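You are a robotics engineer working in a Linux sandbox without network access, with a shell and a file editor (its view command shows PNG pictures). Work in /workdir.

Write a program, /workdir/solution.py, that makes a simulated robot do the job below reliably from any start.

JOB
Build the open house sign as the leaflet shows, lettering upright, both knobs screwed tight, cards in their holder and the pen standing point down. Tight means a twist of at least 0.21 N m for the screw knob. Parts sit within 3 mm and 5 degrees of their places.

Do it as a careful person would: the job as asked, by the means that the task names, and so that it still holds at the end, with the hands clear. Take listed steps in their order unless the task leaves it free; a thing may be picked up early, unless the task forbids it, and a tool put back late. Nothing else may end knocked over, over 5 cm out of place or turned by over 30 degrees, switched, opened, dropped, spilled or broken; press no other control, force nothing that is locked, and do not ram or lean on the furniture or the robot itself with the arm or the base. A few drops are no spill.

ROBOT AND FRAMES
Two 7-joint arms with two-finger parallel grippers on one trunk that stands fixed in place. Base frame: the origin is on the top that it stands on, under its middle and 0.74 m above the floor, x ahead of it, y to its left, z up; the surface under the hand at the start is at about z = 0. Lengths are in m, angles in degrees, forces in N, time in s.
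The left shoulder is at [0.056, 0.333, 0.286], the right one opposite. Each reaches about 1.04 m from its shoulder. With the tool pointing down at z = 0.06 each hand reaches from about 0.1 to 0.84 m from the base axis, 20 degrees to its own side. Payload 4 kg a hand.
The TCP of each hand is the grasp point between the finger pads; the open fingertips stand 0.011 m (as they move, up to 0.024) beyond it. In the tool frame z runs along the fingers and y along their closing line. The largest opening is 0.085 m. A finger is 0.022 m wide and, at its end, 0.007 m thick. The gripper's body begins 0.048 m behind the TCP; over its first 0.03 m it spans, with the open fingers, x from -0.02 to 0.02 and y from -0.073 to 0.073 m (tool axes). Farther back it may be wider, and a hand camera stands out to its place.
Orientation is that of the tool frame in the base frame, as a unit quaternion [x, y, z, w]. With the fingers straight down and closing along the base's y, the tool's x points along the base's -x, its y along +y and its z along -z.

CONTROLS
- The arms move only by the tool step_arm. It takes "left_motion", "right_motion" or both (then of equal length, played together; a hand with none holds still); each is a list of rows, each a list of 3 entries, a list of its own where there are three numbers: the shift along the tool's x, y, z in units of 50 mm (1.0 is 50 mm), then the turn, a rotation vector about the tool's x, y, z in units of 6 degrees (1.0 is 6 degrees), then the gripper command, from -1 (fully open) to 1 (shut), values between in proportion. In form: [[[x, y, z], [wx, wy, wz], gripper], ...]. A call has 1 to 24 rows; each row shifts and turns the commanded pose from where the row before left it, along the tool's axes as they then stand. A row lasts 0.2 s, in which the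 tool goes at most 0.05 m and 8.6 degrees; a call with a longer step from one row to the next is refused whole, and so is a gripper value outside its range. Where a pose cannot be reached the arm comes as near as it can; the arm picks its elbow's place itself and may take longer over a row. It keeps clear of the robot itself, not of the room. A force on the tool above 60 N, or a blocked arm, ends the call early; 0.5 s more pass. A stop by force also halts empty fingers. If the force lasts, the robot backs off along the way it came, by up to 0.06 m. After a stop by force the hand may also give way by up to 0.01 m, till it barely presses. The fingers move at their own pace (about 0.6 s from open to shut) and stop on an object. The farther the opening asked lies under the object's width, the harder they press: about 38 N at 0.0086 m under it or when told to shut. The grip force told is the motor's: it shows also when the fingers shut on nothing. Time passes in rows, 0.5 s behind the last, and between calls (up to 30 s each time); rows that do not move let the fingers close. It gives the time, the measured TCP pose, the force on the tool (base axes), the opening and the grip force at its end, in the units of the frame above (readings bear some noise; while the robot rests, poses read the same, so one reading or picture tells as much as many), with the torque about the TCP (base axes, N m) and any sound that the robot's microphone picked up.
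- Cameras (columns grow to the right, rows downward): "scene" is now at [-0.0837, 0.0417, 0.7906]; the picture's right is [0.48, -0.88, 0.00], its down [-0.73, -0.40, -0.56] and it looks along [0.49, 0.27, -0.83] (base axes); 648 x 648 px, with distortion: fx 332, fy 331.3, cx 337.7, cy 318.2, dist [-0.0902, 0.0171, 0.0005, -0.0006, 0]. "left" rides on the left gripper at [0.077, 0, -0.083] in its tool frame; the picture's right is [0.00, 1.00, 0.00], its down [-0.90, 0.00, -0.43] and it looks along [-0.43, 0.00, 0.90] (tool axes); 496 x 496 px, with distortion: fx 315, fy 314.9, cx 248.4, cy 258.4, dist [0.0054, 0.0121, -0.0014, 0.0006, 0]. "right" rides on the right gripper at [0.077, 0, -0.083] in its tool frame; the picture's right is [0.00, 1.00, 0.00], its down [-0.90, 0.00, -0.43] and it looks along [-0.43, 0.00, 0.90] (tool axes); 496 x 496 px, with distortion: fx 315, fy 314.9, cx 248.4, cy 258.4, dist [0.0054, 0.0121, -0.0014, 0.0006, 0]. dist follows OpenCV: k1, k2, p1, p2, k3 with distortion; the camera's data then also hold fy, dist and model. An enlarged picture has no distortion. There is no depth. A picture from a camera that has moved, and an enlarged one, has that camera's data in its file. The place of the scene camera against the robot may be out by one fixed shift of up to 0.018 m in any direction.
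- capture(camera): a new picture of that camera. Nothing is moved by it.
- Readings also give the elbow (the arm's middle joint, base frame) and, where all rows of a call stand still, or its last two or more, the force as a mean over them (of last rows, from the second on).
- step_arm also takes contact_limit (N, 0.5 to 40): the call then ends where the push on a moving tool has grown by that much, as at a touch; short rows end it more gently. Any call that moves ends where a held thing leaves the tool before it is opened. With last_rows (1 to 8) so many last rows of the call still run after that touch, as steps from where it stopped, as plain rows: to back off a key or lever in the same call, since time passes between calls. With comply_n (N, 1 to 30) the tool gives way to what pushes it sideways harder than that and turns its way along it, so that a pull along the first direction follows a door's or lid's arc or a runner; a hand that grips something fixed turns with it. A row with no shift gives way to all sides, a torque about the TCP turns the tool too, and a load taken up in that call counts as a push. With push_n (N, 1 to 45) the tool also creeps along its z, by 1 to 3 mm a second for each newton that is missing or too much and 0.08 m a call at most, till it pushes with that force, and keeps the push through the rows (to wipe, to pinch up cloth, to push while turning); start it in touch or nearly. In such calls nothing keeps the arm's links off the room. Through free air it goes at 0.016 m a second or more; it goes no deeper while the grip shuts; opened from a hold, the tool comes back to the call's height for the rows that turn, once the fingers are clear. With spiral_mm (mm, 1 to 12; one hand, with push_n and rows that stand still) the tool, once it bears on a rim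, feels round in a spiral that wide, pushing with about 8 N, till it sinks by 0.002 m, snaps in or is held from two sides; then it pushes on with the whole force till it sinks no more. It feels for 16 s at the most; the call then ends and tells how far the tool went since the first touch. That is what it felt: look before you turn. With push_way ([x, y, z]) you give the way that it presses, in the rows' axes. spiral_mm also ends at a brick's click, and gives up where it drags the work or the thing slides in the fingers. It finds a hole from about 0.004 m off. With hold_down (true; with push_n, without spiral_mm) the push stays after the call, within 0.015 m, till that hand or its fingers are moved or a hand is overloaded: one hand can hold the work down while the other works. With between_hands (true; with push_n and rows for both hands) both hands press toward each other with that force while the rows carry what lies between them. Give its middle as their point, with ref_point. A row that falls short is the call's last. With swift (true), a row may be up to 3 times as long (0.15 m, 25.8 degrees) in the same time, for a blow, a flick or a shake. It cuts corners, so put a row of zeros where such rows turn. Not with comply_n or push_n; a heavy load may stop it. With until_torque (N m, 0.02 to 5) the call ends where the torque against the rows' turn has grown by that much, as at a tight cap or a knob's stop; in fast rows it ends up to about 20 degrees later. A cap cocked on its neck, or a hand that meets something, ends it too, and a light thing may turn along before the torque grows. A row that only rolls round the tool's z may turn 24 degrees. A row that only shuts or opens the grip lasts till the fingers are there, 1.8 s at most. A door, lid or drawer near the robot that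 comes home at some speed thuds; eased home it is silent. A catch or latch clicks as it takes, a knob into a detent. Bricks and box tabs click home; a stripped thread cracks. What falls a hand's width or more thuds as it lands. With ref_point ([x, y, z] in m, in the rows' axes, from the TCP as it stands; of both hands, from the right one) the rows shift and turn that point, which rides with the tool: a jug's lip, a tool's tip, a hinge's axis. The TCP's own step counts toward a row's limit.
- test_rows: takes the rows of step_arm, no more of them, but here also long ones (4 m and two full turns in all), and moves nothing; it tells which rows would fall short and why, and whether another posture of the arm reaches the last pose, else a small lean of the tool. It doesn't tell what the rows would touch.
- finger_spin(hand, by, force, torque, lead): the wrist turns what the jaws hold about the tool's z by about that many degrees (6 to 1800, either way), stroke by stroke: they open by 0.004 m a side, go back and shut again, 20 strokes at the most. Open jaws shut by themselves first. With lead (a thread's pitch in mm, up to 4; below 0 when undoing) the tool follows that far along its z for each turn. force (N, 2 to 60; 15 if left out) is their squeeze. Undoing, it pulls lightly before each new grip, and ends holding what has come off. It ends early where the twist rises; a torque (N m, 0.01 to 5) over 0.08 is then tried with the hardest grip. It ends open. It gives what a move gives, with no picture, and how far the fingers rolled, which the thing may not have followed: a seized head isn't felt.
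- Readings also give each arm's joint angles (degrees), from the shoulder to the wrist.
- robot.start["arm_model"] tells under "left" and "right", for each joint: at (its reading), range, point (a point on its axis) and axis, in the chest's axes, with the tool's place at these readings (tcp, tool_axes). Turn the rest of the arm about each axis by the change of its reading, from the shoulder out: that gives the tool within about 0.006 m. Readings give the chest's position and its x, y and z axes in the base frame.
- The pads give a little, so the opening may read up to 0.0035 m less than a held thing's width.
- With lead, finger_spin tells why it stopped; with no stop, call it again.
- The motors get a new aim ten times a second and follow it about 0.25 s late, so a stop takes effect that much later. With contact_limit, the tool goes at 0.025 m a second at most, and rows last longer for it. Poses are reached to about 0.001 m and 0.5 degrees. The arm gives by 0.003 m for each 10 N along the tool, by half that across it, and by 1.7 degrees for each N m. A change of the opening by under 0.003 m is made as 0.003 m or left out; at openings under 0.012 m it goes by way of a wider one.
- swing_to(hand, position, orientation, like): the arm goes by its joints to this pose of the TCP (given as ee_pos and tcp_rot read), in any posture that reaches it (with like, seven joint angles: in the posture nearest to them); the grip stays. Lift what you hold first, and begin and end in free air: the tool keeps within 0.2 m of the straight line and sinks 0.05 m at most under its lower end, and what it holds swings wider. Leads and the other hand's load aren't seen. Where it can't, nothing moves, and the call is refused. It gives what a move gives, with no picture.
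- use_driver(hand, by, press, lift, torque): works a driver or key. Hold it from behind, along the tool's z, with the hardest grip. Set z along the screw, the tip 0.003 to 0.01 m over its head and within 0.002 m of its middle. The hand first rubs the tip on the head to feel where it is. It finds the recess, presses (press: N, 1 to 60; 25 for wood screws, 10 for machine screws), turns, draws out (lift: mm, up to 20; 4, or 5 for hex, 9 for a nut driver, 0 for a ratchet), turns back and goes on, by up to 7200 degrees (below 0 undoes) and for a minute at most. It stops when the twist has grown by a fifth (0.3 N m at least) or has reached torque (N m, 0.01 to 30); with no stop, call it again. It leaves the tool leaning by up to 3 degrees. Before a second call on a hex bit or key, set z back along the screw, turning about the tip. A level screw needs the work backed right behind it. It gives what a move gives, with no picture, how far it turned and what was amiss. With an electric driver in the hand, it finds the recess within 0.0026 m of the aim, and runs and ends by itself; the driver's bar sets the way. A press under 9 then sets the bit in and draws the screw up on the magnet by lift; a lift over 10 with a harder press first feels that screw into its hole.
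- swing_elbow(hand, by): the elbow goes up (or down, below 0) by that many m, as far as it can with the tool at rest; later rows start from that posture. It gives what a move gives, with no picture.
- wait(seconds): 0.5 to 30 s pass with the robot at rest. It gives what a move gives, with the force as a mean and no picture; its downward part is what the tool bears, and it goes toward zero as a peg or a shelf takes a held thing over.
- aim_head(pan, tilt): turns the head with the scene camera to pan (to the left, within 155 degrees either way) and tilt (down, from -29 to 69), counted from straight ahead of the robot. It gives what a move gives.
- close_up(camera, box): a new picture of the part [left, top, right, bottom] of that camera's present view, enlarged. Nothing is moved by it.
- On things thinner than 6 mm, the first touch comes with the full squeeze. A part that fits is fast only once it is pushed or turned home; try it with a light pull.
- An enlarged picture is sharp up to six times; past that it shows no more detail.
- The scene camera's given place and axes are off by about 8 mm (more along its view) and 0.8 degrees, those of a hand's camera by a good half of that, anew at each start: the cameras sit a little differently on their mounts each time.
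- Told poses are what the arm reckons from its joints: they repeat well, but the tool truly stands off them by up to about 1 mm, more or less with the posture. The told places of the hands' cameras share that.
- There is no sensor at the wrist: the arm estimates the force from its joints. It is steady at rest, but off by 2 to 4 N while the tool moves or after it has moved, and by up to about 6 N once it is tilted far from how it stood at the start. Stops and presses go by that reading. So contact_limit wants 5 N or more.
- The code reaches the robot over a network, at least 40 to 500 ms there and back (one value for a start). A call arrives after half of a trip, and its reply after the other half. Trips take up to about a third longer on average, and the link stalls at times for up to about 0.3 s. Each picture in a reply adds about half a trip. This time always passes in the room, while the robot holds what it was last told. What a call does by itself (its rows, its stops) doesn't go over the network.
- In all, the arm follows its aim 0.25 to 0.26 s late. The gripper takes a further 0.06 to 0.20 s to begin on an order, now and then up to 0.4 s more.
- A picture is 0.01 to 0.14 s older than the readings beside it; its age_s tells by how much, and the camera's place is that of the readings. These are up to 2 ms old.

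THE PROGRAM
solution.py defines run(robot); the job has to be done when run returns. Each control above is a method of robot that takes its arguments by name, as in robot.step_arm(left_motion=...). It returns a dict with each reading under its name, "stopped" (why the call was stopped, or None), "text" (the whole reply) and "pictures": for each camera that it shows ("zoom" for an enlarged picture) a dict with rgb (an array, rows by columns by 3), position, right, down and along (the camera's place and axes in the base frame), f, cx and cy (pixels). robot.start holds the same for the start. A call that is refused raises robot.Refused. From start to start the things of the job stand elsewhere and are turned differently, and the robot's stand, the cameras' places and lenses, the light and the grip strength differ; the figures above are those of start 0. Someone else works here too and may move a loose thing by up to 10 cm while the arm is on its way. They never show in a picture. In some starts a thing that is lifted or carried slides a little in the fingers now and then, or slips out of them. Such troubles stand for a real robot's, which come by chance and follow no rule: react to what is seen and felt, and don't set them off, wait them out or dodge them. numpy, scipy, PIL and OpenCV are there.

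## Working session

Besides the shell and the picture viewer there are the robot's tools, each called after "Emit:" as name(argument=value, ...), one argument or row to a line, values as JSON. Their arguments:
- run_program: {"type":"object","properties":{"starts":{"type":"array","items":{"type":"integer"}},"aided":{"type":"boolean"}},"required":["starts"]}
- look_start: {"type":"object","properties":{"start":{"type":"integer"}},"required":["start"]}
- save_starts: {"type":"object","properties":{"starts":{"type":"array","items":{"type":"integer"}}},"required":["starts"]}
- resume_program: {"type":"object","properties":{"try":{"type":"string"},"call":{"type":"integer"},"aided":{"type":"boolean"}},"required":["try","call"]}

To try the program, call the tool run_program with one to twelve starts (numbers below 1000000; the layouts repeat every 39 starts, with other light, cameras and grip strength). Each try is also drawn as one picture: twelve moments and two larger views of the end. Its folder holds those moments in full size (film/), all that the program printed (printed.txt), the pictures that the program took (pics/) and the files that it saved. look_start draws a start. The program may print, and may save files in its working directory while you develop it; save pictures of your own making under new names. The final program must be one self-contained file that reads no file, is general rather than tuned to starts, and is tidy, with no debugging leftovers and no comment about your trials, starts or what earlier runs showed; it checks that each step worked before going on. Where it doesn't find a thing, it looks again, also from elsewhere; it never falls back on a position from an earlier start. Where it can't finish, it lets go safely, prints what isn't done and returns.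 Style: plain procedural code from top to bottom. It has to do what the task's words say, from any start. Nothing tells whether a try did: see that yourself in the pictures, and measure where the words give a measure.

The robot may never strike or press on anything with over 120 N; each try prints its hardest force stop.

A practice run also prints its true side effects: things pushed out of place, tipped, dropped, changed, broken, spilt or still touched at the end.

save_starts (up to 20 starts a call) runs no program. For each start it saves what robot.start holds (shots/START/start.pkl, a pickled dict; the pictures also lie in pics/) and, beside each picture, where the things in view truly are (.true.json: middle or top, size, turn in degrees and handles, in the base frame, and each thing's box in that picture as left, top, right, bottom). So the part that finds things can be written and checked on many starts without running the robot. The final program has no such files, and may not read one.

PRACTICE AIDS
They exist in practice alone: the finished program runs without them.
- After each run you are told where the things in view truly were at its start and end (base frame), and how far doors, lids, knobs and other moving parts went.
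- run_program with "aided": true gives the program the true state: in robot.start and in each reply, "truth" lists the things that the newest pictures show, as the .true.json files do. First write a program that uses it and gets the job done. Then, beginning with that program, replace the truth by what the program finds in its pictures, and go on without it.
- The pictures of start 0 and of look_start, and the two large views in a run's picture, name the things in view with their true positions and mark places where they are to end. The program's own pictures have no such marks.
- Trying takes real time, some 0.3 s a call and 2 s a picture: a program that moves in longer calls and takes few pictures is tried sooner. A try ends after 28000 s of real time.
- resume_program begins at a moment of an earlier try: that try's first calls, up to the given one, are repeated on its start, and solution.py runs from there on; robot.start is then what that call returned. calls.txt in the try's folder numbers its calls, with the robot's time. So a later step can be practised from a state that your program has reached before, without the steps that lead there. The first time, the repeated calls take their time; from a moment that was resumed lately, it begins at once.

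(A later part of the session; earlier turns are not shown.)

```bash
cd /workdir && cat src/h_plan.py && sed -n 1,233p src/d_parts.py
```

```text
# ---------------------------------------------------------------- choosing grasps and places

PICK_PLAY, RELEASE_PLAY, REGRASP_COST = 0.013, 0.009, 8.0
PUSHES, PUSH_RUN = (0.025, 0.05, 0.08, 0.12, 0.16), 0.004


def make_place(pose, entry=0.0, hosts=(), aside=(0, 0, 0), cost=0.0, give=6.0, axial=False):
    """A pose for a part.

    entry: how deep it sinks into its hosts; aside: a step out from under an overhang; give: how far it may lean
    as it goes in; axial: it is to be screwed on."""
    way = [0 * Z, (entry + (0.03 if axial else 0.014)) * Z]
    if any(aside):
        way[1:] = (entry + 0.008) * Z, (entry + 0.014) * Z + aside
    return dict(pose=pose, entry=entry, hosts=hosts, way=np.array(way), cost=cost, give=give, axial=axial, go=shifted)


def backed_off(tools, shift):
    """Poses of the tool moved by a shift whose rise is slanted so that it runs along the pads."""
    along = Z - tools[..., 2, 1:2] * tools[..., :3, 1]
    tools = tools.copy()
    tools[..., :3, 3] += shift + shift[2] * (along / along[..., 2:] - Z)
    return tools


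def tool_costs(tools, widths, place, play, solids):
    """What it costs to have the hand at these poses, and to come and go there; infinite where it cannot be."""
    costs = 0.7 * (1 - tools[:, 2, 2] ** 2) / tools[:, 2, 2] ** 2 + 6 * tools[:, 2, 1] ** 2
    way = np.vstack([place['way'], place['way'][-1] + 0.1 * Z])
    for shift in way:
        costs += strain(place['go'](tools, shift)) * (1 if shift[2] == 0 else 0.3)
    gaps = np.where(costs < np.inf, 0.04, 0)
    stops = [(way[0], 0)] + [(shift, play) for a, b in zip(way, way[1:])
                             for shift in np.linspace(a, b, 1 + int(np.ceil(norm(b - a) / 0.02)), endpoint=False)]
    for shift, wider in stops:
        live = gaps > 0.001
        if live.any():
            there = place['go'](tools[live], shift)
            gaps[live] = np.minimum(gaps[live], clearance(there, balls_at(widths[live] + wider), solids))
    return np.where(gaps > 0.001, costs + (np.maximum(0.008 - gaps, 0) / 0.0025) ** 2, np.inf)


def place_costs(name, place, play, grasps, widths):
    """The cost of each grasp with the part at the place, and the tool's pose for it."""
    twins = np.array(things[name]['kind']['twins'])
    tools = place['pose'] @ twins[:, None] @ grasps
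    costs = np.full(tools.shape[:2], np.inf)
    fair = tools[..., 2, 2] < (-0.96 if place['axial'] else -0.45)
    fair &= np.abs(tools[..., 2, 1]) < (0.5 if len(twins) > 2 else 0.8)
    if fair.any():
        widths = np.broadcast_to(widths, fair.shape)[fair]
        costs[fair] = tool_costs(tools[fair], widths, place, play, obstacles(name))
        costs[fair] += norm(tools[fair][:, :3, 0] - hand['aim'][:3, 0]) * 0.4
    if place['axial']:
        costs += 50 * (1 + tools[..., 2, 2]) + 400 * norm(grasps[:, :2, 3])
    best = np.argmin(costs, 0)
    return costs.min(0) + place['cost'], tools[best, np.arange(len(grasps))]


def free_spots(name, attitude, count=6):
    """Level spots on or by the mat, away from the sign, with room for a hand and a part that is turned so."""
    half = things[name]['kind']['hull'][0][1]
    length, radius = (half.max(), norm(np.sort(half)[:2]) + 0.01) if half.max() > 0.06 else (0, norm(half))
    arms = np.outer(steps(-length, length, 0.02), attitude[:3, np.argmax(half)])
    spots = grid(steps(-0.26, 0.26, 0.01), steps(-0.46, 0.46, 0.01)) + things['mat']['pose'][:2, 3]
    within = over('mat', spots[:, None] + arms[:, :2])
    spots = spots[(within.min(1) > radius + 0.005) | (np.abs(within.max(1) + radius + 0.015) < 0.01)]
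    stands = np.tile(np.eye(4), (len(spots), 1, 1))
    stands[:, :3, 3] = np.c_[spots, floor_at(spots)]
    solids = [(S, half) for S, half in obstacles(name) if S[2, 3] + half[2] > MAT_TOP + 0.001]
    solids.append(solid([-0.065, -0.125, 0], [0.065, 0.125, 0.2], things['base']['pose']))
    balls = np.vstack([np.c_[arms + 0.015 * Z, np.full(len(arms), radius + 0.005)], [0, 0, 0.145, 0.06]])
    merit = np.minimum(clearance(stands, balls, solids, -1), 0.02) + 0.01 * (floor_at(spots) > 0)
    merit -= 0.05 * abs(norm(spots - SHOULDER[:2]) - 0.45)
    chosen = []
    while len(chosen) < count and merit.max() > -0.5:
        chosen.append(spots[np.argmax(merit)])
        merit[norm(spots - chosen[-1]) < 0.08] = -1
    return chosen


def resting_places(name, rests):
    kind, places = things[name]['kind'], []
    for rest in rests:
        for yaw in np.arange(0, 360 / len(kind['twins']) if rest[2, 2] > 0.99 else 360, 30.0):
            for at in free_spots(name, turn(Z, yaw) @ rest):
                cost = 2.0 * (over('mat', at) < 0) + 3 * norm(at - things[name]['pose'][:2, 3])
                places.append(make_place(resting(kind, rest, at[None], np.array([yaw]))[0], cost=cost))
    return places


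def whence(name, goals):
    """The place from which a part is to be taken."""
    thing = things[name]
    near = min(goals, key=lambda goal: norm(goal['pose'][:3, 3] - thing['pose'][:3, 3]))
    if near['hosts'] and norm(near['pose'][:2, 3] - thing['pose'][:2, 3]) < 0.015:
        sunk = max(near['pose'][2, 3] + near['entry'] - thing['pose'][2, 3], 0)
        aside = (near['way'][-1] - near['way'][1]) * [1, 1, 0]
        return dict(make_place(thing['pose'], sunk, aside=aside), go=backed_off)
    return dict(make_place(thing['pose'], 0.03), go=backed_off)


def goal_costs(name, goals):
    """The places to which a part may go next, the cost of each grasp for each, and room for the grasp chosen."""
    kind = things[name]['kind']
    return dict(places=list(goals), grasp=[],
                costs=[place_costs(name, goal, RELEASE_PLAY, kind['grasps'], kind['widths'])[0] for goal in goals])


def add_rests(name, onward):
    """Adds places to put the part down on its way, with what it costs to get from them to a goal."""
    kind = things[name]['kind']
    rests = things[name]['homes'] + resting_places(name, kind['rests'])
    if not rests:
        return
    at_rest = np.array([place_costs(name, rest, PICK_PLAY, kind['grasps'], kind['widths'])[0] for rest in rests])
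    best = np.min(onward['costs'], 0)
    for _ in range(3):
        by_rest = at_rest + (at_rest + kind['costs'] + best).min(1, keepdims=True) + REGRASP_COST
        best = np.minimum(best, by_rest.min(0))
    onward['places'] += rests
    onward['costs'] += list(by_rest)


def plan_move(name, goals, onward):
    """Chooses a grasp and where to put the part: at a goal, or at a rest from which the goal is in reach.

    onward keeps what has been worked out about the goals and rests from call to call. Where there is no room for
    a square grip, the part is gripped askew, and the fingers turn it as they close."""
    thing, kind = things[name], things[name]['kind']
    grasps = kind['grasps'], kind['widths']
    for skew, tip, wider, farthest in kind['skews']:
        start, openings = whence(name, goals), np.minimum(kind['widths'] + PICK_PLAY + wider, WIDEST)
        askew = turn(Z, skew) @ turn(unit(np.cross(Z, thing['pose'][:3, 2])), tip)
        start['pose'] = about(middle_of(name), askew) @ thing['pose']
        costs, tools = place_costs(name, start, PICK_PLAY + wider, *grasps)
        costs += np.where(kind['asides'] < farthest, kind['costs'] + thing['doubts'], np.inf)
        costs[clearance(tools, balls_at(openings), placed(thing['pose'], kind['cores']), -1) < 0.0015] = np.inf
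        if np.min(costs + onward['costs']) > 3 * REGRASP_COST and len(onward['places']) == len(goals):
            add_rests(name, onward)
        totals = costs + onward['costs']
        totals[:, onward['grasp']] -= 4
        place, grasp = np.unravel_index(np.argmin(totals), totals.shape)
        if totals[place, grasp] < np.inf:
            onward['grasp'] = thing['grasp'] = [grasp]
            return dict(tool=tools[grasp], width=kind['widths'][grasp], opening=openings[grasp],
                        askew=wider > 0, start=start, place=onward['places'][place], cost=totals[place, grasp])
    raise NoGrip('there is no way to grip the ' + name)


def place_for_load(places):
    """The best of the places for the part as it sits in the hand, with its pose there; None if none will do."""
    name, within = hand['load']
    width = np.array([grip_width()])
    options = [place_costs(name, place, RELEASE_PLAY, inv(within)[None], width) + (place,) for place in places]
    cost, tool, place = min(options, key=lambda option: option[0][0], default=([np.inf], None, None))
    return dict(place, pose=tool[0] @ within) if cost[0] < np.inf else None


def leaning_place(place):
    """The part's pose at the place, leaning within its give if the hand needs that; None if that is not enough."""
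    name, within = hand['load']
    width = np.array([grip_width()] * 5)
    leans = np.array([0, 0.5, -0.5, 1, -1]) * place['give']
    poses = np.array([about(place['pose'][:3, 3], turn(hand['aim'][:3, 1], lean)) @ place['pose'] for lean in leans])
    costs = tool_costs(poses @ inv(within), width, place, RELEASE_PLAY, obstacles(name))
    costs += 8 * (leans / place['give']) ** 2
    return poses[np.argmin(costs)] if costs.min() < np.inf else None


def settled(name, pose):
    """How a part would lie after being pushed to a pose."""
    kind = things[name]['kind']
    up = max(np.vstack([pose[:3, :3].T, -pose[:3, :3].T]), key=lambda axis: axis[2])
    if not kind['lumps']:
        pose = about(apply(pose, kind['middle']), turn(unit(np.cross(up, Z)), angle(up, Z))) @ pose
    level = resting(kind, frame(R=pose[:3, :3]), apply(pose, kind['middle'])[None, :2], np.zeros(1))[0]
    prop = None if kind['lumps'] else propped(name, level, 0.005)
    return level if prop is None else prop


def pushing_way(name, way, far):
    """The tool's first and last pose as the shut fingers push a part by its rear; None if there is no room for that."""
    thing, fingers = things[name], balls_at(0)
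    middle, body = middle_of(name), placed(thing['pose'], thing['kind']['cores'])
    line = middle[:2] - np.outer(steps(0, 0.13, 0.001), way[:2])
    tops = heights(line, body)
    rear = np.flatnonzero(tops).max()
    top, floors = tops[:rear + 1][-4:].max(), floor_at(line[rear] + np.outer(steps(-0.03, far, 0.005), way[:2]))
    floor = floors[floors < top].max(initial=0)
    tools = []
    for z in (floor + 0.002, max(top - 0.007, floor + 0.002)):
        for lean, yaw in grid([0, 20, -20, 35, -35], [0, 90, 180, 270]):
            attitude = turn(Z, heading(way)) @ turn(Y, lean) @ turn(Z, yaw) @ DOWN
            tips = apply(attitude, fingers[fingers[:, 3] == 0, :3])
            front = tips[np.argmax(tips @ way)]
            if z + front[2] - tips[:, 2].min() < top - 0.0025:
                at_rear = np.r_[line[rear], z - tips[:, 2].min()]
                tools.append(shifted(attitude, at_rear - (front @ way + PUSH_RUN) * way))
    if not tools:
        return None
    tools, shut, stroke = np.array(tools), np.zeros(len(tools)), (far + PUSH_RUN) * way
    costs = tool_costs(tools, shut, make_place(np.eye(4)), 0, obstacles(name) + body)
    costs += tool_costs(tools, shut, dict(make_place(np.eye(4)), way=np.array([0 * Z, stroke])), 0, obstacles(name))
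    return (tools[np.argmin(costs)], shifted(tools[np.argmin(costs)], stroke)) if costs.min() < np.inf else None


def plan_push(name, goals):
    """Chooses a push after which a lying part can be gripped; failing that, one that takes it toward a free spot.

    Gives the tool's first and last pose, and the part's pose afterwards."""
    thing, kind, solids, onward = things[name], things[name]['kind'], obstacles(name), goal_costs(name, goals)
    add_rests(name, onward)
    box, half = placed(thing['pose'], [kind['outline']])[0]
    skin = apply(box, skeleton([(np.eye(4), half)], 0.006)) + 0.003 * Z
    spots = np.array([*free_spots(name, thing['pose'], 12), things['mat']['pose'][:2, 3] + [0, 0.46]])
    veers, options = [0, 4, -4, 8, -8], []
    for side, far in grid(range(0, 360, 30 if kind['lumps'] else 90), PUSHES if np.ptp(skin[:, 2]) < 0.07 else []):
        for veer in veers:
            turned = about(box[:3, 3], turn(Z, veer))
            way = apply(turn(Z, heading(box[:3, np.argmax(half)]) + side + veer), X)
            swept = apply(turned, skin) + np.outer(steps(0, far, 0.005), way)[:, None]
            caught = any(buried(swept, [each]).mean(1).max() > buried(skin, [each]).mean() + 0.01 for each in solids)
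            ends = not caught and pushing_way(name, way, far)
            if ends:
                start = dict(make_place(settled(name, shifted(turned @ thing['pose'], far * way)), 0.03), go=backed_off)
                picks = place_costs(name, start, PICK_PLAY + 0.01, kind['grasps'], kind['widths'])[0] + kind['costs']
                remote = norm(spots - (box[:3, 3] + far * way)[:2]).min()
                options.append((min(np.min(picks + onward['costs']) + 60 * far, 200 + remote), *ends, start['pose']))
                break
    if not options:
        raise NoGrip('there is no way to grip the ' + name)
    return min(options, key=lambda option: option[0])[1:]

# ---------------------------------------------------------------- the parts of the kit
# Each part's frame has z up and y along the sign, as the part stands in the finished sign.

MAT_TOP, ROOM_ROUND_MAT = 0.008, 0.225
POST_X, POST_Y, POST_HEIGHT, STUD_TOP = 0.035, 0.098, 0.148, 0.167
RECESS, PEN_HOLE = (-0.03, 0.04, -0.007), (-0.03, -0.075, -0.018)
KNOB_SHAPE = [(0.0109, 0), (0.0109, 0.0124), (0.0147, 0.016), (0.0147, 0.028), (0.0102, 0.0344), (0.005, 0.0369)]
PEN_SHAPE = [(0.0035, 0), (0.0055, 0.003), (0.0055, 0.028), (0.0055, 0.12), (0.004, 0.128)]
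UPRIGHT, ON_FACE, ON_END = [np.eye(4)], [turn(Y, 90)], [turn(X, 90)]
HALF_TURNS = [np.eye(4), turn(Z, 180)]
ALL_ROUND = [turn(Z, a) for a in range(0, 360, 15)]
SKEWS = [0, 7, -7, 15, -15, 24, -24, 34, -34, 45, -45]
BLOCK_SKEWS = [(a, 0, 0.0007 * abs(a), 0.035 - 0.0005 * abs(a) if a else 1) for a in SKEWS]


def grid(*axes):
    return np.stack(np.meshgrid(*axes, indexing='ij'), -1).reshape(-1, len(axes))


def steps(first, last, step):
    return np.linspace(first, last, int(np.ceil((last - first) / step - 1e-6)) + 1)


def skeleton(solids, spacing):
    """Points along the edges of solids."""
    points = []
    for S, half in solids:
        inner = grid(*(steps(-h, h, spacing) for h in half))
        points.append(apply(S, inner[(np.abs(inner) > half - 1e-9).sum(1) >= 2]))
    return np.vstack(points)


def face_points(S, half):
    """Points well within the faces of a solid."""
    shares = grid(*[[-1, -0.7, -0.25, 0.25, 0.7, 1]] * 3)
    return apply(S, shares[(np.abs(shares) == 1).sum(1) == 1] * half)


def ways_to_grip(lo, hi, axis, points, leans, enough, seats=((0, 0, 0),)):
    """Tool poses that close across one axis of the box lo..hi, with one of its points at one of the tool's seats.

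    Gives the poses, their widths, and their pad areas on the box as a share of what is enough."""
    lo, hi, across = np.array(lo), np.array(hi), np.eye(3)[axis]
    way = -Z if axis < 2 else X
    square = frame(R=np.c_[np.cross(across, way), across, way])
    attitudes = [turn(across, a) @ square @ flip @ inv(frame(seat))
                 for a in leans for flip in HALF_TURNS for seat in seats]
    poses = np.array([shifted(T, p + across * ((lo + hi) / 2 - p)) for p in points for T in attitudes])
    width = hi[axis] - lo[axis]
    pad = grid(steps(-0.01, 0.01, 0.002), [0], fingertip(width) - steps(0.001, 0.037, 0.002))
    spots = pad @ poses[:, :3, :3].transpose(0, 2, 1) + poses[:, None, :3, 3]
    hold = ((spots > lo) & (spots < hi)).all(2).sum(1) * 4e-6 / enough
    return poses[hold > 0.6], np.full((hold > 0.6).sum(), width), hold[hold > 0.6]


def make_kind(colour, hull, edges=None, cores=None, outline=None, grips=(), **more):
    """All that is known of a kind of part.

    hull: boxes that hold it, the main one first; cores: boxes within it; outline: the box that it looks like;
    twins: turns that leave it the same; lookalikes: turns that leave its outline nearly the same;
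    lies: how it may be found; rests: how it may be put down; rack: the boxes of the rack that it comes in;
    stands: how it may be put in that rack; bare: spots between its letters that would be on letters upside down;
    groove: rows of spots beside, in and beside it; tenon: spots over that; marks: spots of another colour;
    lumps: its convex pieces; bias: how much upright poses are favoured;
    mouth: the edges by which other parts are lined up with it; sharpness: the share of its edges that can show;
    slides: shifts after which some of its edges lie on others;
    skews: how far closing fingers may turn and tip it, how much wider they open for that, how far off its middle."""
    hull = [solid(*box) for box in hull]
    kind = dict(colour=colour, hull=hull, middle=hull[0][0][:3, 3], skin=skeleton(hull, 0.016),
                cores=hull if cores is None else [solid(*box) for box in cores],
                outline=solid(*outline) if outline else hull[0],
                edges=np.vstack(edges or [box_edges(S[:3, 3] - half, S[:3, 3] + half) for S, half in hull]),
                twins=UPRIGHT, lookalikes=UPRIGHT, lies=UPRIGHT, rests=[], rack=[], marks=[], lumps=[],
                stands=UPRIGHT, bare=[], groove=[], bias=0.0, sharpness=1.0, skews=[(0, 0, 0, 1)])
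    half = kind['outline'][1]
    slides = np.outer(np.arange(0.004, max(0.45 * half.max(), 0.007), 0.004), np.eye(3)[np.argmax(half)])
    kind.update({'mouth': kind['edges'], 'slides': [0 * X, *slides, *-slides], **more})
    kind['paint'] = [(colour, face_points(*kind['outline']))] + kind['marks']
    if grips:
        poses, widths, holds = (np.concatenate(each) for each in zip(*(ways_to_grip(*grip) for grip in grips)))
        fits = clearance(poses, balls_at(widths + 0.007), hull, -1) > 0.002
        poses, widths, holds = poses[fits], widths[fits], holds[fits]
        sights = (kind['skin'] - (poses @ MOUNT)[:, None, :3, 3]) @ (poses @ MOUNT)[:, :3, :3]
        unseen = (sights[..., 1] < -0.77 * sights[..., 2]).any(1)
        aside = norm((poses[:, :3, 3] + 0.006 * poses[:, :3, 2] - kind['middle'])[:, :2])
        kind.update(grasps=poses, widths=widths, asides=aside,
                    costs=12 * np.maximum(1 - holds, 0) ** 2 + 1.5 * unseen + (aside / 0.035) ** 2)
    return kind


def base_kind():
    body = [-0.065, -0.125, -0.026], [0.065, 0.125, 0]
    holes = [rectangle(POST_X, y, 0.0073, 0.0073) for y in (-POST_Y, POST_Y)]
    holes += [circle(*PEN_HOLE[:2], 0.006), rectangle(*RECESS[:2], 0.014, 0.051)]
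    (near, right), _, (far, left), _ = holes[-1]
    cores = [(body[0], [0.065, 0.125, RECESS[2]]), (body[0], [near, 0.125, 0]), (body[0], [0.065, right, 0]),
             ([far, -0.125, -0.026], body[1]), ([-0.065, left, -0.026], body[1])]
    return make_kind('walnut', [body], [box_edges(*body)] + [rim_edges(hole, 0) for hole in holes], cores,
                     lookalikes=HALF_TURNS)


def leaflet_kind():
    kind = make_kind('white', [([-0.001, -0.21, 0], [0.001, 0.21, 0.31])], lies=[turn(Y, 31)])
    prop = solid([-0.001, -0.21, -0.27], [0.001, 0.21, 0], frame([0, 0, 0.31]) @ turn(Y, -38))
    kind['hull'] = kind['hull'] + [prop]
    kind['skin'] = skeleton(kind['hull'], 0.05)
    return kind


def post_kind():
    body = [-0.01, -0.01, 0], [0.01, 0.01, POST_HEIGHT]
    tenon = [-0.007, -0.007, -0.018], [0.007, 0.007, 0]
    stud = [-0.004, -0.004, POST_HEIGHT], [0.004, 0.004, STUD_TOP]
    box = box_edges(*body)
    notched = (box[:, [1, 2, 4, 5]] == [0.01, POST_HEIGHT] * 2).all(1)
    notch = [(-0.01, 0.01), (-0.005, 0.01), (-0.005, 0.004), (0.005, 0.004), (0.005, 0.01), (0.01, 0.01)]
    edges = np.vstack([
        box[~notched], rim_edges(notch, POST_HEIGHT)[:-1], box_edges([-0.007, -0.007, -0.016], tenon[1]),
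        unpainted(lathe_edges([(0.004, POST_HEIGHT), (0.004, STUD_TOP - 0.002), (0.003, STUD_TOP)], [2], 16)),
        [np.r_[x, 0.01, 0, x, 0.01, POST_HEIGHT - 0.01, Y, Y, 0, 0] for x in (-0.0036, 0.0036)]])
    upper, lower = np.outer([0.13, 0.115, 0.1, 0.085], Z), np.outer([0.06, 0.035, 0.012], Z)
    on_tenon = grid([0.01], [-0.003, 0.003], [-0.013, -0.009, -0.005])
    pad_ends = 3.2e-4, np.outer([0.018, 0.021, 0.0235], Z)
    ways = [(upper, range(-90, 91, 15), 5e-4), (upper, [-90, -75, -60, -45, -35, 35, 45, 60, 75, 90], *pad_ends),
            (lower, [-110, -90, -70, 70, 90, 110], *pad_ends)]
    return make_kind('white', [body, tenon, stud], [edges],
                     [body, ([-0.0028, -0.0028, POST_HEIGHT], [0.0028, 0.0028, STUD_TOP - 0.0005])],
                     ([-0.01, -0.01, -0.016], body[1]), [(*body, axis, *way) for axis in (0, 1) for way in ways],
                     lookalikes=ALL_ROUND[::2] + [T @ turn(X, 180) for T in ALL_ROUND[::6]],
                     lies=[frame(0.002 * Z)] + ON_FACE, rests=ON_FACE,
                     tenon=np.vstack([apply(T, on_tenon) for T in ALL_ROUND[::6]]),
                     groove=[grid([-0.0072, 0, 0.0072], [0.01], steps(0.02, 0.13, 0.01)),
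                             grid([-0.0075, 0, 0.0075], [0.007, 0.008, 0.009], [POST_HEIGHT])],
                     stands=ALL_ROUND[::6], mouth=edges[edges[:, [2, 5]].min(1) >= POST_HEIGHT],
                     rack=[solid([-0.014, -0.014, -0.018], [0.014, 0.014, 0])])


def panel_kind(colour, height, sunk, bare):
    """A panel goes in by its faces. One that has fallen flat is taken by its edges and stood on end in its rack."""
    body = [-0.003, -0.093, 0], [0.003, 0.093, height]
    points = grid([0], steps(-0.024, 0.024, 0.006), height + steps(-0.006, 0.015, 0.003))
    along, steep = steps(-0.072, 0.072, 0.024), np.array([-54, -45, -36, 0, 36, 45, 54])
    grips = [(*body, 0, points, range(-24, 25, 3), 4e-4),
             (*body, 0, grid([0], along, height + np.array([0.002, 0.008, 0.011])), steep, 3e-4),
             (*body, 0, grid([0], along, [-0.002, -0.008, -0.011]), 180 + steep, 3e-4)]
    if height < WIDEST:
        corners = grid([-0.011, 0.011], [0], [fingertip(height)])
        grips.append((*body, 2, grid([-0.001, 0.001], along, [0]), [*steep, *180 + steep], 1.6e-5, corners))
    on_end = [frame([0, y, 0.093]) @ turn(X, tip) @ facing @ frame(-height / 2 * Z)
              for y in (-0.05, 0, 0.05) for tip in (90, -90) for facing in HALF_TURNS]
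    front = np.c_[np.full(len(bare), -0.003), np.array(bare) / 1000]
    return make_kind(colour, [body], grips=grips, lies=UPRIGHT + ON_FACE + ON_END, stands=HALF_TURNS + on_end,
                     rests=[turn(Y, 90), turn(Y, -90)], lookalikes=[turn(Y, a) for a in (0, -25, 25, -50, 50)],
                     bare=np.vstack([front, front * [-1, -1, 1]]), rack=[solid([-0.011, -0.1, 0], [0.011, 0.1, sunk])])


def rail_kind():
    body = [-0.011, -0.118, 0], [0.011, 0.118, 0.01]
    holes = [rim_edges(circle(0, y, 0.0049), 0.01) for y in (-POST_Y, POST_Y)]
    points = grid([0], [-0.09, -0.06, *steps(-0.024, 0.024, 0.006), 0.06, 0.09], steps(0.006, 0.027, 0.003))
    return make_kind('white', [body], [box_edges(*body)] + holes,
                     grips=[(*body, 0, points, range(-24, 1, 6), 2.2e-4)], twins=HALF_TURNS,
                     lies=[frame(0.012 * Z)] + UPRIGHT, rests=UPRIGHT, lookalikes=[np.eye(4), turn(Y, 90)],
                     rack=[solid([-0.021, y - 0.006, -0.012], [0.021, y + 0.006, 0]) for y in (-0.059, 0.059)])


def knob_kind():
    band = [-0.015, -0.0025, 0.0155], [0.015, 0.0025, 0.0285]
    seats = grid([-0.005, 0, 0.005], [0], [0.005, 0.009, 0.013, 0.017])
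    rings = [np.c_[circle(0, 0, r, 12), np.full(12, z)] for r, z in KNOB_SHAPE]
    return make_kind('brass', [([-0.015, -0.015, 0], [0.015, 0.015, 0.0373])], [lathe_edges(KNOB_SHAPE, [0])],
                     [([-0.0075, -0.0075, 0], [0.0075, 0.0075, 0.034]), ([-0.01, -0.01, 0.016], [0.01, 0.01, 0.028])],
                     ([-0.0105, -0.0105, 0.005], [0.0105, 0.0105, 0.033]),
                     [(*band, 0, [0.022 * Z], steps(-180, 0, 7.5), 5.5e-5, seats),
                      ([-0.004, -0.004, 0], [0.004, 0.004, 0.037], 2, [0 * Z], [0], 9e-5, seats)],
                     twins=ALL_ROUND, rests=UPRIGHT + ON_END, sharpness=0.75,
                     lumps=[np.vstack(rings[:2]), np.vstack(rings[1:])],
                     skews=[(a, tip, 0.0001 * np.hypot(a, tip), 1) for tip in (0, 20, -20) for a in SKEWS])


def block_grips(body):
    """Grips by the faces from above or below, and by the upper and lower edge for a block that lies on a face."""
    height, along = body[1][2], steps(-0.048, 0.048, 0.008)
    off_face = np.outer([-1, 1], body[1][0] + np.array([0.004, 0.009, 0.011, 0.013])).ravel()
    return [(*body, 0, grid([0], along, steps(height - 0.021, height + 0.009, 0.005)), steps(-75, 0, 7.5), 3.5e-4),
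            (*body, 0, grid([0], along[::2], [-0.003, 0.005]), [-150, -135, -120], 3.5e-4),
            (*body, 2, grid(off_face, along, [0]), [-45, -30, 0, 30, 45, 135, 150, 180, 210, 225], 1.7e-4)]


def holder_kind():
    body = [-0.013, -0.05, 0], [0.013, 0.05, 0.028]
    return make_kind('black', [body], [box_edges(*body), rim_edges(rectangle(0, 0, 0.0081, 0.046), 0.028)],
                     grips=block_grips(body), bias=0.1, skews=BLOCK_SKEWS, twins=HALF_TURNS,
                     slides=grid([0, -0.005, 0.005], [0, -0.005, 0.005], [0]), sharpness=0.9,
                     lies=UPRIGHT + ON_END, rests=UPRIGHT + ON_END,
                     lookalikes=[turn(Y, a) for a in (0, -12, 12, -25, 25, 90, 180, 270)])


def cards_kind():
    body = [-0.007, -0.0445, 0], [0.007, 0.0445, 0.051]
    stripe = [np.r_[side * 0.007, -0.0445, 0.047, side * 0.007, 0.0445, 0.047, side * X, side * X, 0, 0]
              for side in (-1, 1)]
    return make_kind('white or teal', [body], [box_edges(*body), stripe], grips=block_grips(body), twins=HALF_TURNS,
                     skews=BLOCK_SKEWS, lies=UPRIGHT + ON_FACE + ON_END, rests=UPRIGHT + ON_FACE + ON_END,
                     lookalikes=[np.eye(4), turn(Y, 10), turn(Y, -10), turn(X, 180)],
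                     marks=[('teal', grid([-0.007, 0.007], steps(-0.04, 0.04, 0.01), [0.049]))])


def pen_kind():
    barrel = [-0.0055, -0.002, 0.03], [0.0055, 0.002, 0.118]
    return make_kind('teal', [([-0.0055, -0.0055, 0], [0.0055, 0.0055, 0.128])],
                     [unpainted(lathe_edges(PEN_SHAPE[:3], [], 24)), lathe_edges(PEN_SHAPE[2:], [2], 24)],
                     [([-0.0038, -0.0038, 0.003], [0.0038, 0.0038, 0.12])],
                     ([-0.004, -0.004, 0.028], [0.004, 0.004, 0.126]),
                     [(*barrel, 0, grid([0], [0], [0.095, 0.11]), steps(-90, 0, 7.5), 9e-5,
                       grid([0], [0], [0.006, 0.014])),
                      (*barrel, 0, grid([0], [0], [0.065, 0.08, 0.095]), [-90, -55, -45, -35], 4e-5,
                       grid([-0.008, 0, 0.008], [0], [0.0205, 0.022]))],
                     twins=ALL_ROUND, lies=UPRIGHT + ON_END, rests=ON_END, lookalikes=[np.eye(4), turn(X, 180)],
                     rack=[solid([-0.012, -0.012, 0], [0.012, 0.012, 0.022])])


def make_kit():
    """The things of the job, in the order in which they are looked for."""
    post, knob = post_kind(), knob_kind()
    red = panel_kind('red', 0.086, 0.03, [(-62, 60), (-61, 43), (-43, 43), (5, 59)])
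    green = panel_kind('green', 0.03, 0.013, [(-49, 20), (-40, 9), (-4, 15), (-3, 10), (-3, 20), (29, 9), (60, 11)])
    blue = panel_kind('blue', 0.03, 0.013, [(-58, 18), (-54, 10), (-39, 10), (-27, 15), (-24, 20), (-9, 11), (-9, 16)])
    return {'mat': make_kind('grey', [([-0.14, -0.36, 0], [0.14, 0.36, MAT_TOP])]), 'base': base_kind(),
            'leaflet': leaflet_kind(), 'red panel': red, 'green strip': green, 'blue strip': blue,
            'pen': pen_kind(), 'rail': rail_kind(), 'first post': post, 'second post': post,
            'first knob': knob, 'second knob': knob, 'holder': holder_kind(), 'cards': cards_kind()}
```

```bash
cd /workdir; cat src/e_move.py
```

```text
# ---------------------------------------------------------------- moving the left arm

# robot, readings, aim (the commanded pose), opening, load (a part's name and its pose in the tool's frame),
# way out (the poses that lead from a tight place into free air)
hand = {}
# by name: kind, pose (None while unknown), the solids of its rack, and how far the work on it has come
things = {}
# solids for whatever else stands on the table
clutter = []


class Trouble(Exception):
    """A step did not work."""


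class NoGrip(Trouble):
    """A part lies where the fingers cannot get at it."""


class NotFound(Trouble):
    """A part was looked for everywhere and not seen."""


def tool_pose(side='left'):
    readings = hand['readings']
    return frame(readings[side + '_ee_pos'], Rotation.from_quat(readings[side + '_tcp_rot']).as_matrix())


def grip_width():
    return hand['readings']['left_grip_width']


def rows_along(start, path, grip, pace=0.04):
    rows = []
    for goal in path:
        shift, spin = goal[:3, 3] - start[:3, 3], offset(inv(start) @ goal)[3:]
        count = int(max(1, np.ceil(norm(shift) / pace), np.ceil(norm(spin) / 7.5)))
        for i in range(count):
            axes = (start @ nudge(np.r_[0, 0, 0, spin * i / count]))[:3, :3]
            rows.append([(axes.T @ shift / count / 0.05).tolist(), (spin / count / 6).tolist(), grip])
        start = goal
    return rows


def grip_command():
    return float(np.clip(1 - 2 * hand['opening'] / WIDEST, -1, 1))


def follow(path, pace=0.04, **options):
    """Takes the tool through the poses. Gives why it was stopped, or None."""
    rows = rows_along(hand['aim'], path, grip_command(), pace)
    for i in range(0, len(rows), 24):
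        hand['readings'] = hand['robot'].step_arm(left_motion=rows[i:i + 24], **options)
        stopped = hand['readings']['stopped']
        if stopped:
            settle()
            hand['aim'] = tool_pose()
            return stopped
    hand['aim'] = path[-1]
    return None


def move(path, **options):
    """Like follow, where the whole way has to be free."""
    stopped = follow(path, **options)
    if stopped:
        raise Trouble('the arm was stopped: ' + stopped)
    miss = offset(inv(path[-1]) @ tool_pose())
    if norm(miss[:3]) > 0.006 or norm(miss[3:]) > 2:
        raise Trouble('the arm fell short of its aim')


def settle():
    hand['readings'] = hand['robot'].wait(seconds=0.5)


def set_opening(width):
    """Opens or shuts the fingers, and gives the opening that they reach."""
    hand['opening'] = min(width, WIDEST)
    follow([hand['aim']])
    return grip_width()


def walls():
    """The table stands in a corner: solids beyond the mat's far side and beyond its left end."""
    if things['mat']['pose'] is None:
        return []
    x, y = body_points('mat')[:, :2].max(0) + ROOM_ROUND_MAT
    return [solid([x + 0.025, -2, 0], [2, 2, 2]), solid([-2, y, 0], [2, 2, 2])]


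def obstacles(*leave_out):
    """The solids that the hand has to keep clear of."""
    return ROBOT_BODY + RIGHT_ARM + walls() + clutter + racks() + hulls(*leave_out)


def carried_balls():
    """The hand with what it holds; if it is empty, with the fingers as they are and as they are about to be."""
    if not hand['load']:
        return np.vstack(balls_at([grip_width(), hand['opening']]))
    name, within = hand['load']
    points = apply(within, things[name]['kind']['skin'])
    return np.vstack([balls_at(grip_width()), np.c_[points, np.full(len(points), 0.001)]])


def raised(T, z):
    return shifted(T, Z * max(z - T[2, 3], 0))


def lifted(T, z):
    """The pose raised toward a height, as far as the wrist can keep the tool's attitude."""
    poses = np.array([raised(T, height) for height in steps(T[2, 3], max(z, T[2, 3]), 0.01)])
    joints = joints_for(poses)
    easy = (joints[:, 4] < 114) & (joints[:, 2] > 8) & (joints[:, 2] < 145) & (np.abs(joints[:, 3]) < 120)
    return poses[max(np.argmin(np.r_[easy, False]) - 1, 0)]


def route(goal):
    """The lowest clear way to a pose: straight up, across by the joints, in an arch if need be, straight down.

    Near its ends it may have less room than in between."""
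    start, balls = hand['aim'], carried_balls()
    solids = obstacles(hand['load'] and hand['load'][0])
    best, best_gap = None, 0.003
    for arch, crest in [(0, 0.5), *grid([12, 24, 36], [0.5, 0.15, 0.85])]:
        for z in steps(min(start[2, 3], goal[2, 3], 0.55), 0.56, 0.015):
            ends = np.array([lifted(start, z), lifted(goal, z)])
            joints = joints_for(ends)
            length = max(np.abs(joints[1] - joints[0]).max() / 2, 100 * norm(ends[1, :3, 3] - ends[0, :3, 3]))
            joints = np.linspace(*joints, 2 + int(length + 2 * arch))
            joints[:, 1] -= np.interp(np.linspace(0, 1, len(joints)), [0, crest, 1], [0, arch, 0])
            across = tools_for(joints)
            from_ends = np.minimum(*[np.arange(len(across))[::way] for way in (1, -1)])
            gap = np.min(clearance(across, balls, solids) / np.clip(0.3 + 0.1 * from_ends, 0, 1))
            if gap > best_gap + 0.0002 * arch and np.allclose(across[[0, -1]], ends, atol=1e-4):
                best, best_gap = [ends[0], *across[3:-2:3], ends[1]], gap
            if best_gap > 0.02:
                return best
        if best is not None and best_gap > 0.02 - 0.0006 * arch:
            break
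    if best is None:
        raise Trouble('there is no clear way for the arm')
    return best


def square_elbow():
    """Brings the elbow back over the arm's line, which keeps the wrist's joints where they were planned."""
    j1, j2, j4, j5, j6, j7 = joints_for(hand['aim'][None])[0].tolist()
    room = clearance(hand['aim'][None], carried_balls(), obstacles(hand['load'] and hand['load'][0]))[0]
    if abs(hand['readings']['left_joint angles'][2]) > 20 and room > 0.02:
        try:
            hand['readings'] = hand['robot'].swing_to(
                hand='left', position=hand['aim'][:3, 3].tolist(), like=[j1, j2, 0, j4, j5, j6, j7],
                orientation=Rotation.from_matrix(hand['aim'][:3, :3]).as_quat().tolist())
        except hand['robot'].Refused:
            pass


def travel(goal):
    path = route(goal)
    if path[0][2, 3] > hand['aim'][2, 3] + 0.002:
        move(path[:1])
    move(path[1:])
    square_elbow()
    if goal[2, 3] < hand['aim'][2, 3] - 0.0001:
        move([goal], pace=0.03)


def park_right_arm():
    """Lifts the right hand, then swings it off to its own side."""
    start, shoulder = tool_pose('right'), SHOULDER * [1, -1, 1]
    swings = np.linspace(0, -25 - heading(start[:3, 3] - shoulder), 9)
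    rows = rows_along(start, [about(shoulder, turn(Z, swing)) @ raised(start, 0.42) for swing in swings], -1)
    for i in range(0, len(rows), 24):
        hand['readings'] = hand['robot'].step_arm(right_motion=rows[i:i + 24])
```

```bash
cd /workdir; grep -v '^#' jb.txt | cut -c1-200; awk '/^#/{s+=$2} END{print s,"events"}' jb.txt; cat drops.txt; cat resume.txt; sed -n 80,130p dev.py; grep -n "=== bring" runs/032_start259/log.txt
```

```text
027_start126 259 blue strip False [  1.4   1.  -11. ] tilt 1.0 | True [  0.2  -2.9 -11. ] tilt 1.0 |
032_start259 477 first knob False [-0.2 -1.9 -1.5] tilt 0.3 | True [ 0.4 -0.5  0.6] tilt 0.0 |
032_start259 482 first knob False [-0.2 -1.9 -1.5] tilt 0.3 | True [ 0.3 -0.7  0.5] tilt 0.0 |
603 events
{}
028_start192 470
hook('lower_into',lambda r,*a:say('lowered short %.1f'%(r*1e3),'feel',a[2]*1e3,'off',((tool_pose()@hand['load'][1])[:2,3]-a[1][:2,3])*1e3,tl(tool_pose()),'F',hand['readings']['left_wrist_force']))
hook('bring',None,lambda name,*a:(say('=== bring',name),REC.append(dict(state(),what='bring',name=name))))
hook('set_opening',lambda r,w:say('grip %.3f -> %.4f'%(w,r),hand['readings']['left_finger_force']))
hook('in_place',lambda r,name,goals:things[name]['moved'] and say('in place' if r else 'NOT IN PLACE',name,mm(inv(min(goals,key=lambda g:norm(g['pose'][:3,3]-things[name]['pose'][:3,3]))['pose'])@things[name]['pose'])))
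hook('plan_push',lambda r,name,goals:say('push',name,tl(r[0]),(r[1]-r[0])[:3,3]*1e3,'%.1fs'%DEV['dt']))
hook('check_placed',lambda r,name:things[name]['kind']['groove'] and say('groove',np.round(DEV['gm'][-4:],2)))
hook('groove_match',lambda r,*a:DEV.setdefault('gm',[]).append(r))
for _n in ('take','put','move','route','locate','inspect'): hook(_n)
_run=run
_build=build
def build():
    if not DROPS: return _build()
    failed=False
    for name in ORDER:
        if things[name]['done'] or failed and name not in('holder','cards','pen') or name=='cards' and not things['holder']['done']: continue
        try: bring(name,goals_for,in_place); things[name]['done']=True
        except Trouble as e:
            say('STOPPED',name,e); failed=True
            if hand['load']: give_up(); follow([lifted(hand['aim'],0.3)],contact_limit=20)
def resume(robot):
    import glob
    d,call=open('/workdir/resume.txt').read().split(); d=glob.glob('/workdir/runs/'+d+'*')[0]
    r=[r for r in pickle.load(open(d+'/rec.pkl','rb'))[0] if r['call']==int(call) and r['what'] in('bring','plan')][0]
    first=pickle.load(open(d+'/first.pkl','rb')); pickle.dump(first,open('first.pkl','wb'))
    kit=make_kit(); things.update({n:dict({'tight':False,'lost':False,'homes':[],'pushes':0}|t,kind=kit[n],doubts=0.0,grasp=[],done=n in ORDER[:ORDER.index(r['name'])] and t['moved']) for n,t in r['things'].items()})
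    clutter[:]=r['clutter']; lenses.update(r['lenses']); hand.update({'way out':[]}|r['hand'],robot=robot,readings=robot.start)
    for n in things: note_rack(n); things[n]['goals']=[]; things[n]['homes']=[dict(h,go=shifted) for h in things[n]['homes']]
    robot.start=dict(robot.start,pictures=first); DEV['calls']=int(call)
    try: build()
    except Trouble as e: say('STOPPED',e)
    follow([raised(hand['aim'], 0.38)], contact_limit=20)
def run(robot):
    try:
        if robot.start['t']>0: resume(Spy(robot))
        else: pickle.dump(robot.start['pictures'],open('first.pkl','wb')); _run(Spy(robot))
    except Exception: traceback.print_exc(file=OUT); OUT.flush(); raise
    finally:
        T={}
        for cam in ('left','scene'):
            for t in robot.capture(camera=cam).get('truth',[]): T[t['name'],tuple(t['centre'])]=t
        pickle.dump(list(T.values()),open('end.pkl','wb'))
        pickle.dump((plain(REC),VIEWS),open('rec.pkl','wb')); say('END cpu %.0f pics %d'%(time.process_time(),DEV['pics']))
_print=print
def print(*a,**k):
    if k: _print(*a,**k)
    else: say('PRINT',*a)
79: 64 168.1 === bring first knob
127:118 254.5 === bring second knob
186:175 351.9 === bring first post
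218:205 407.5 === bring second post
311:292 536.8 === bring green strip
346:335 616.1 === bring red panel
374:373 671.8 === bring blue strip
403:410 722.5 === bring rail
429:444 773.3 === bring first knob
```

```bash
cd /workdir && N=8 python ev.py 027_start126 blue 259 | cut -c1-200; ./lq 027_start126 240 275 | cut -c1-170
```

```text
027_126 INSP 259 blue strip  ok  sh 0.46 p 0.77 n 260 e0  11.1 err [  0.2  -2.9 -11. ] tilt   1.0 yaw   87.5  BAD 15.7s
{'name': 'blue sign strip', 'centre': [0.187, 0.742, 0.014], 'size': [0.186, 0.006, 0.03], 'yaw': -7.0, 'tilt': 89, 'foot_top_z': [0.0, 0.027]}
    (0.1881 0.7405 0.0064 yaw -8.6 tilt 93.5) sh 0.53 p 0.80 sc 0.76
    (0.1881 0.7403 0.0059 yaw -8.7 tilt 93.1) sh 0.53 p 0.80 sc 0.75
    (0.1958 0.7393 0.0066 yaw -8.6 tilt 93.0) sh 0.50 p 0.84 sc 0.74
    (0.1881 0.7397 0.0042 yaw 171.0 tilt 87.6) sh 0.50 p 0.79 sc 0.72
    (0.1880 0.7395 0.0037 yaw 171.0 tilt 88.7) sh 0.49 p 0.81 sc 0.72
    (0.1881 0.7398 0.0045 yaw 171.1 tilt 87.5) sh 0.50 p 0.78 sc 0.72
    (0.1877 0.7396 0.0038 yaw -9.0 tilt 91.3) sh 0.49 p 0.77 sc 0.71
    (0.1871 0.7409 0.0055 yaw -8.4 tilt 44.0) sh 0.43 p 0.92 sc 0.70
242 472.5    TEST DROP blue strip [0.2608, 0.646, 0.268] 0.0
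243 477.7 TROUBLE in move : the arm was stopped: dropped for a test
244 479.1 PRINT the arm was stopped: dropped for a test; trying again
252 489.1    fit blue strip pic 248 n 1 sh 0.04 p 0.00 (0.2603 0.7041 0.0966 y-178.9 t120.2) err[ 73.3 -37.9  82.6] T[y-7 t89] 
256 499.3    fit blue strip pic 255 n 1 sh 0.36 p 0.40 (0.1106 0.7530 0.0030 y-97.4 t90.0) err[-76.4  11.  -11. ] T[y-7 t89] 
256 499.3 spot blue strip (0.1884 0.7430 0.0030 y82.8 t90.0) err[  1.4   1.  -11. ] T[y-7 t89] 0.9s
263 511.0    fit blue strip pic 259 n 21 sh 0.32 p 0.78 (0.1870 0.7410 0.0155 y-98.3 t90.3) err[ 0.  -1.   1.5] T[y-7 t89] 
275 553.7 spot blue strip (0.1892 0.7452 0.0030 y-95.8 t90.0) err[  2.2   3.2 -11. ] T[y-7 t89] 2.9s
```

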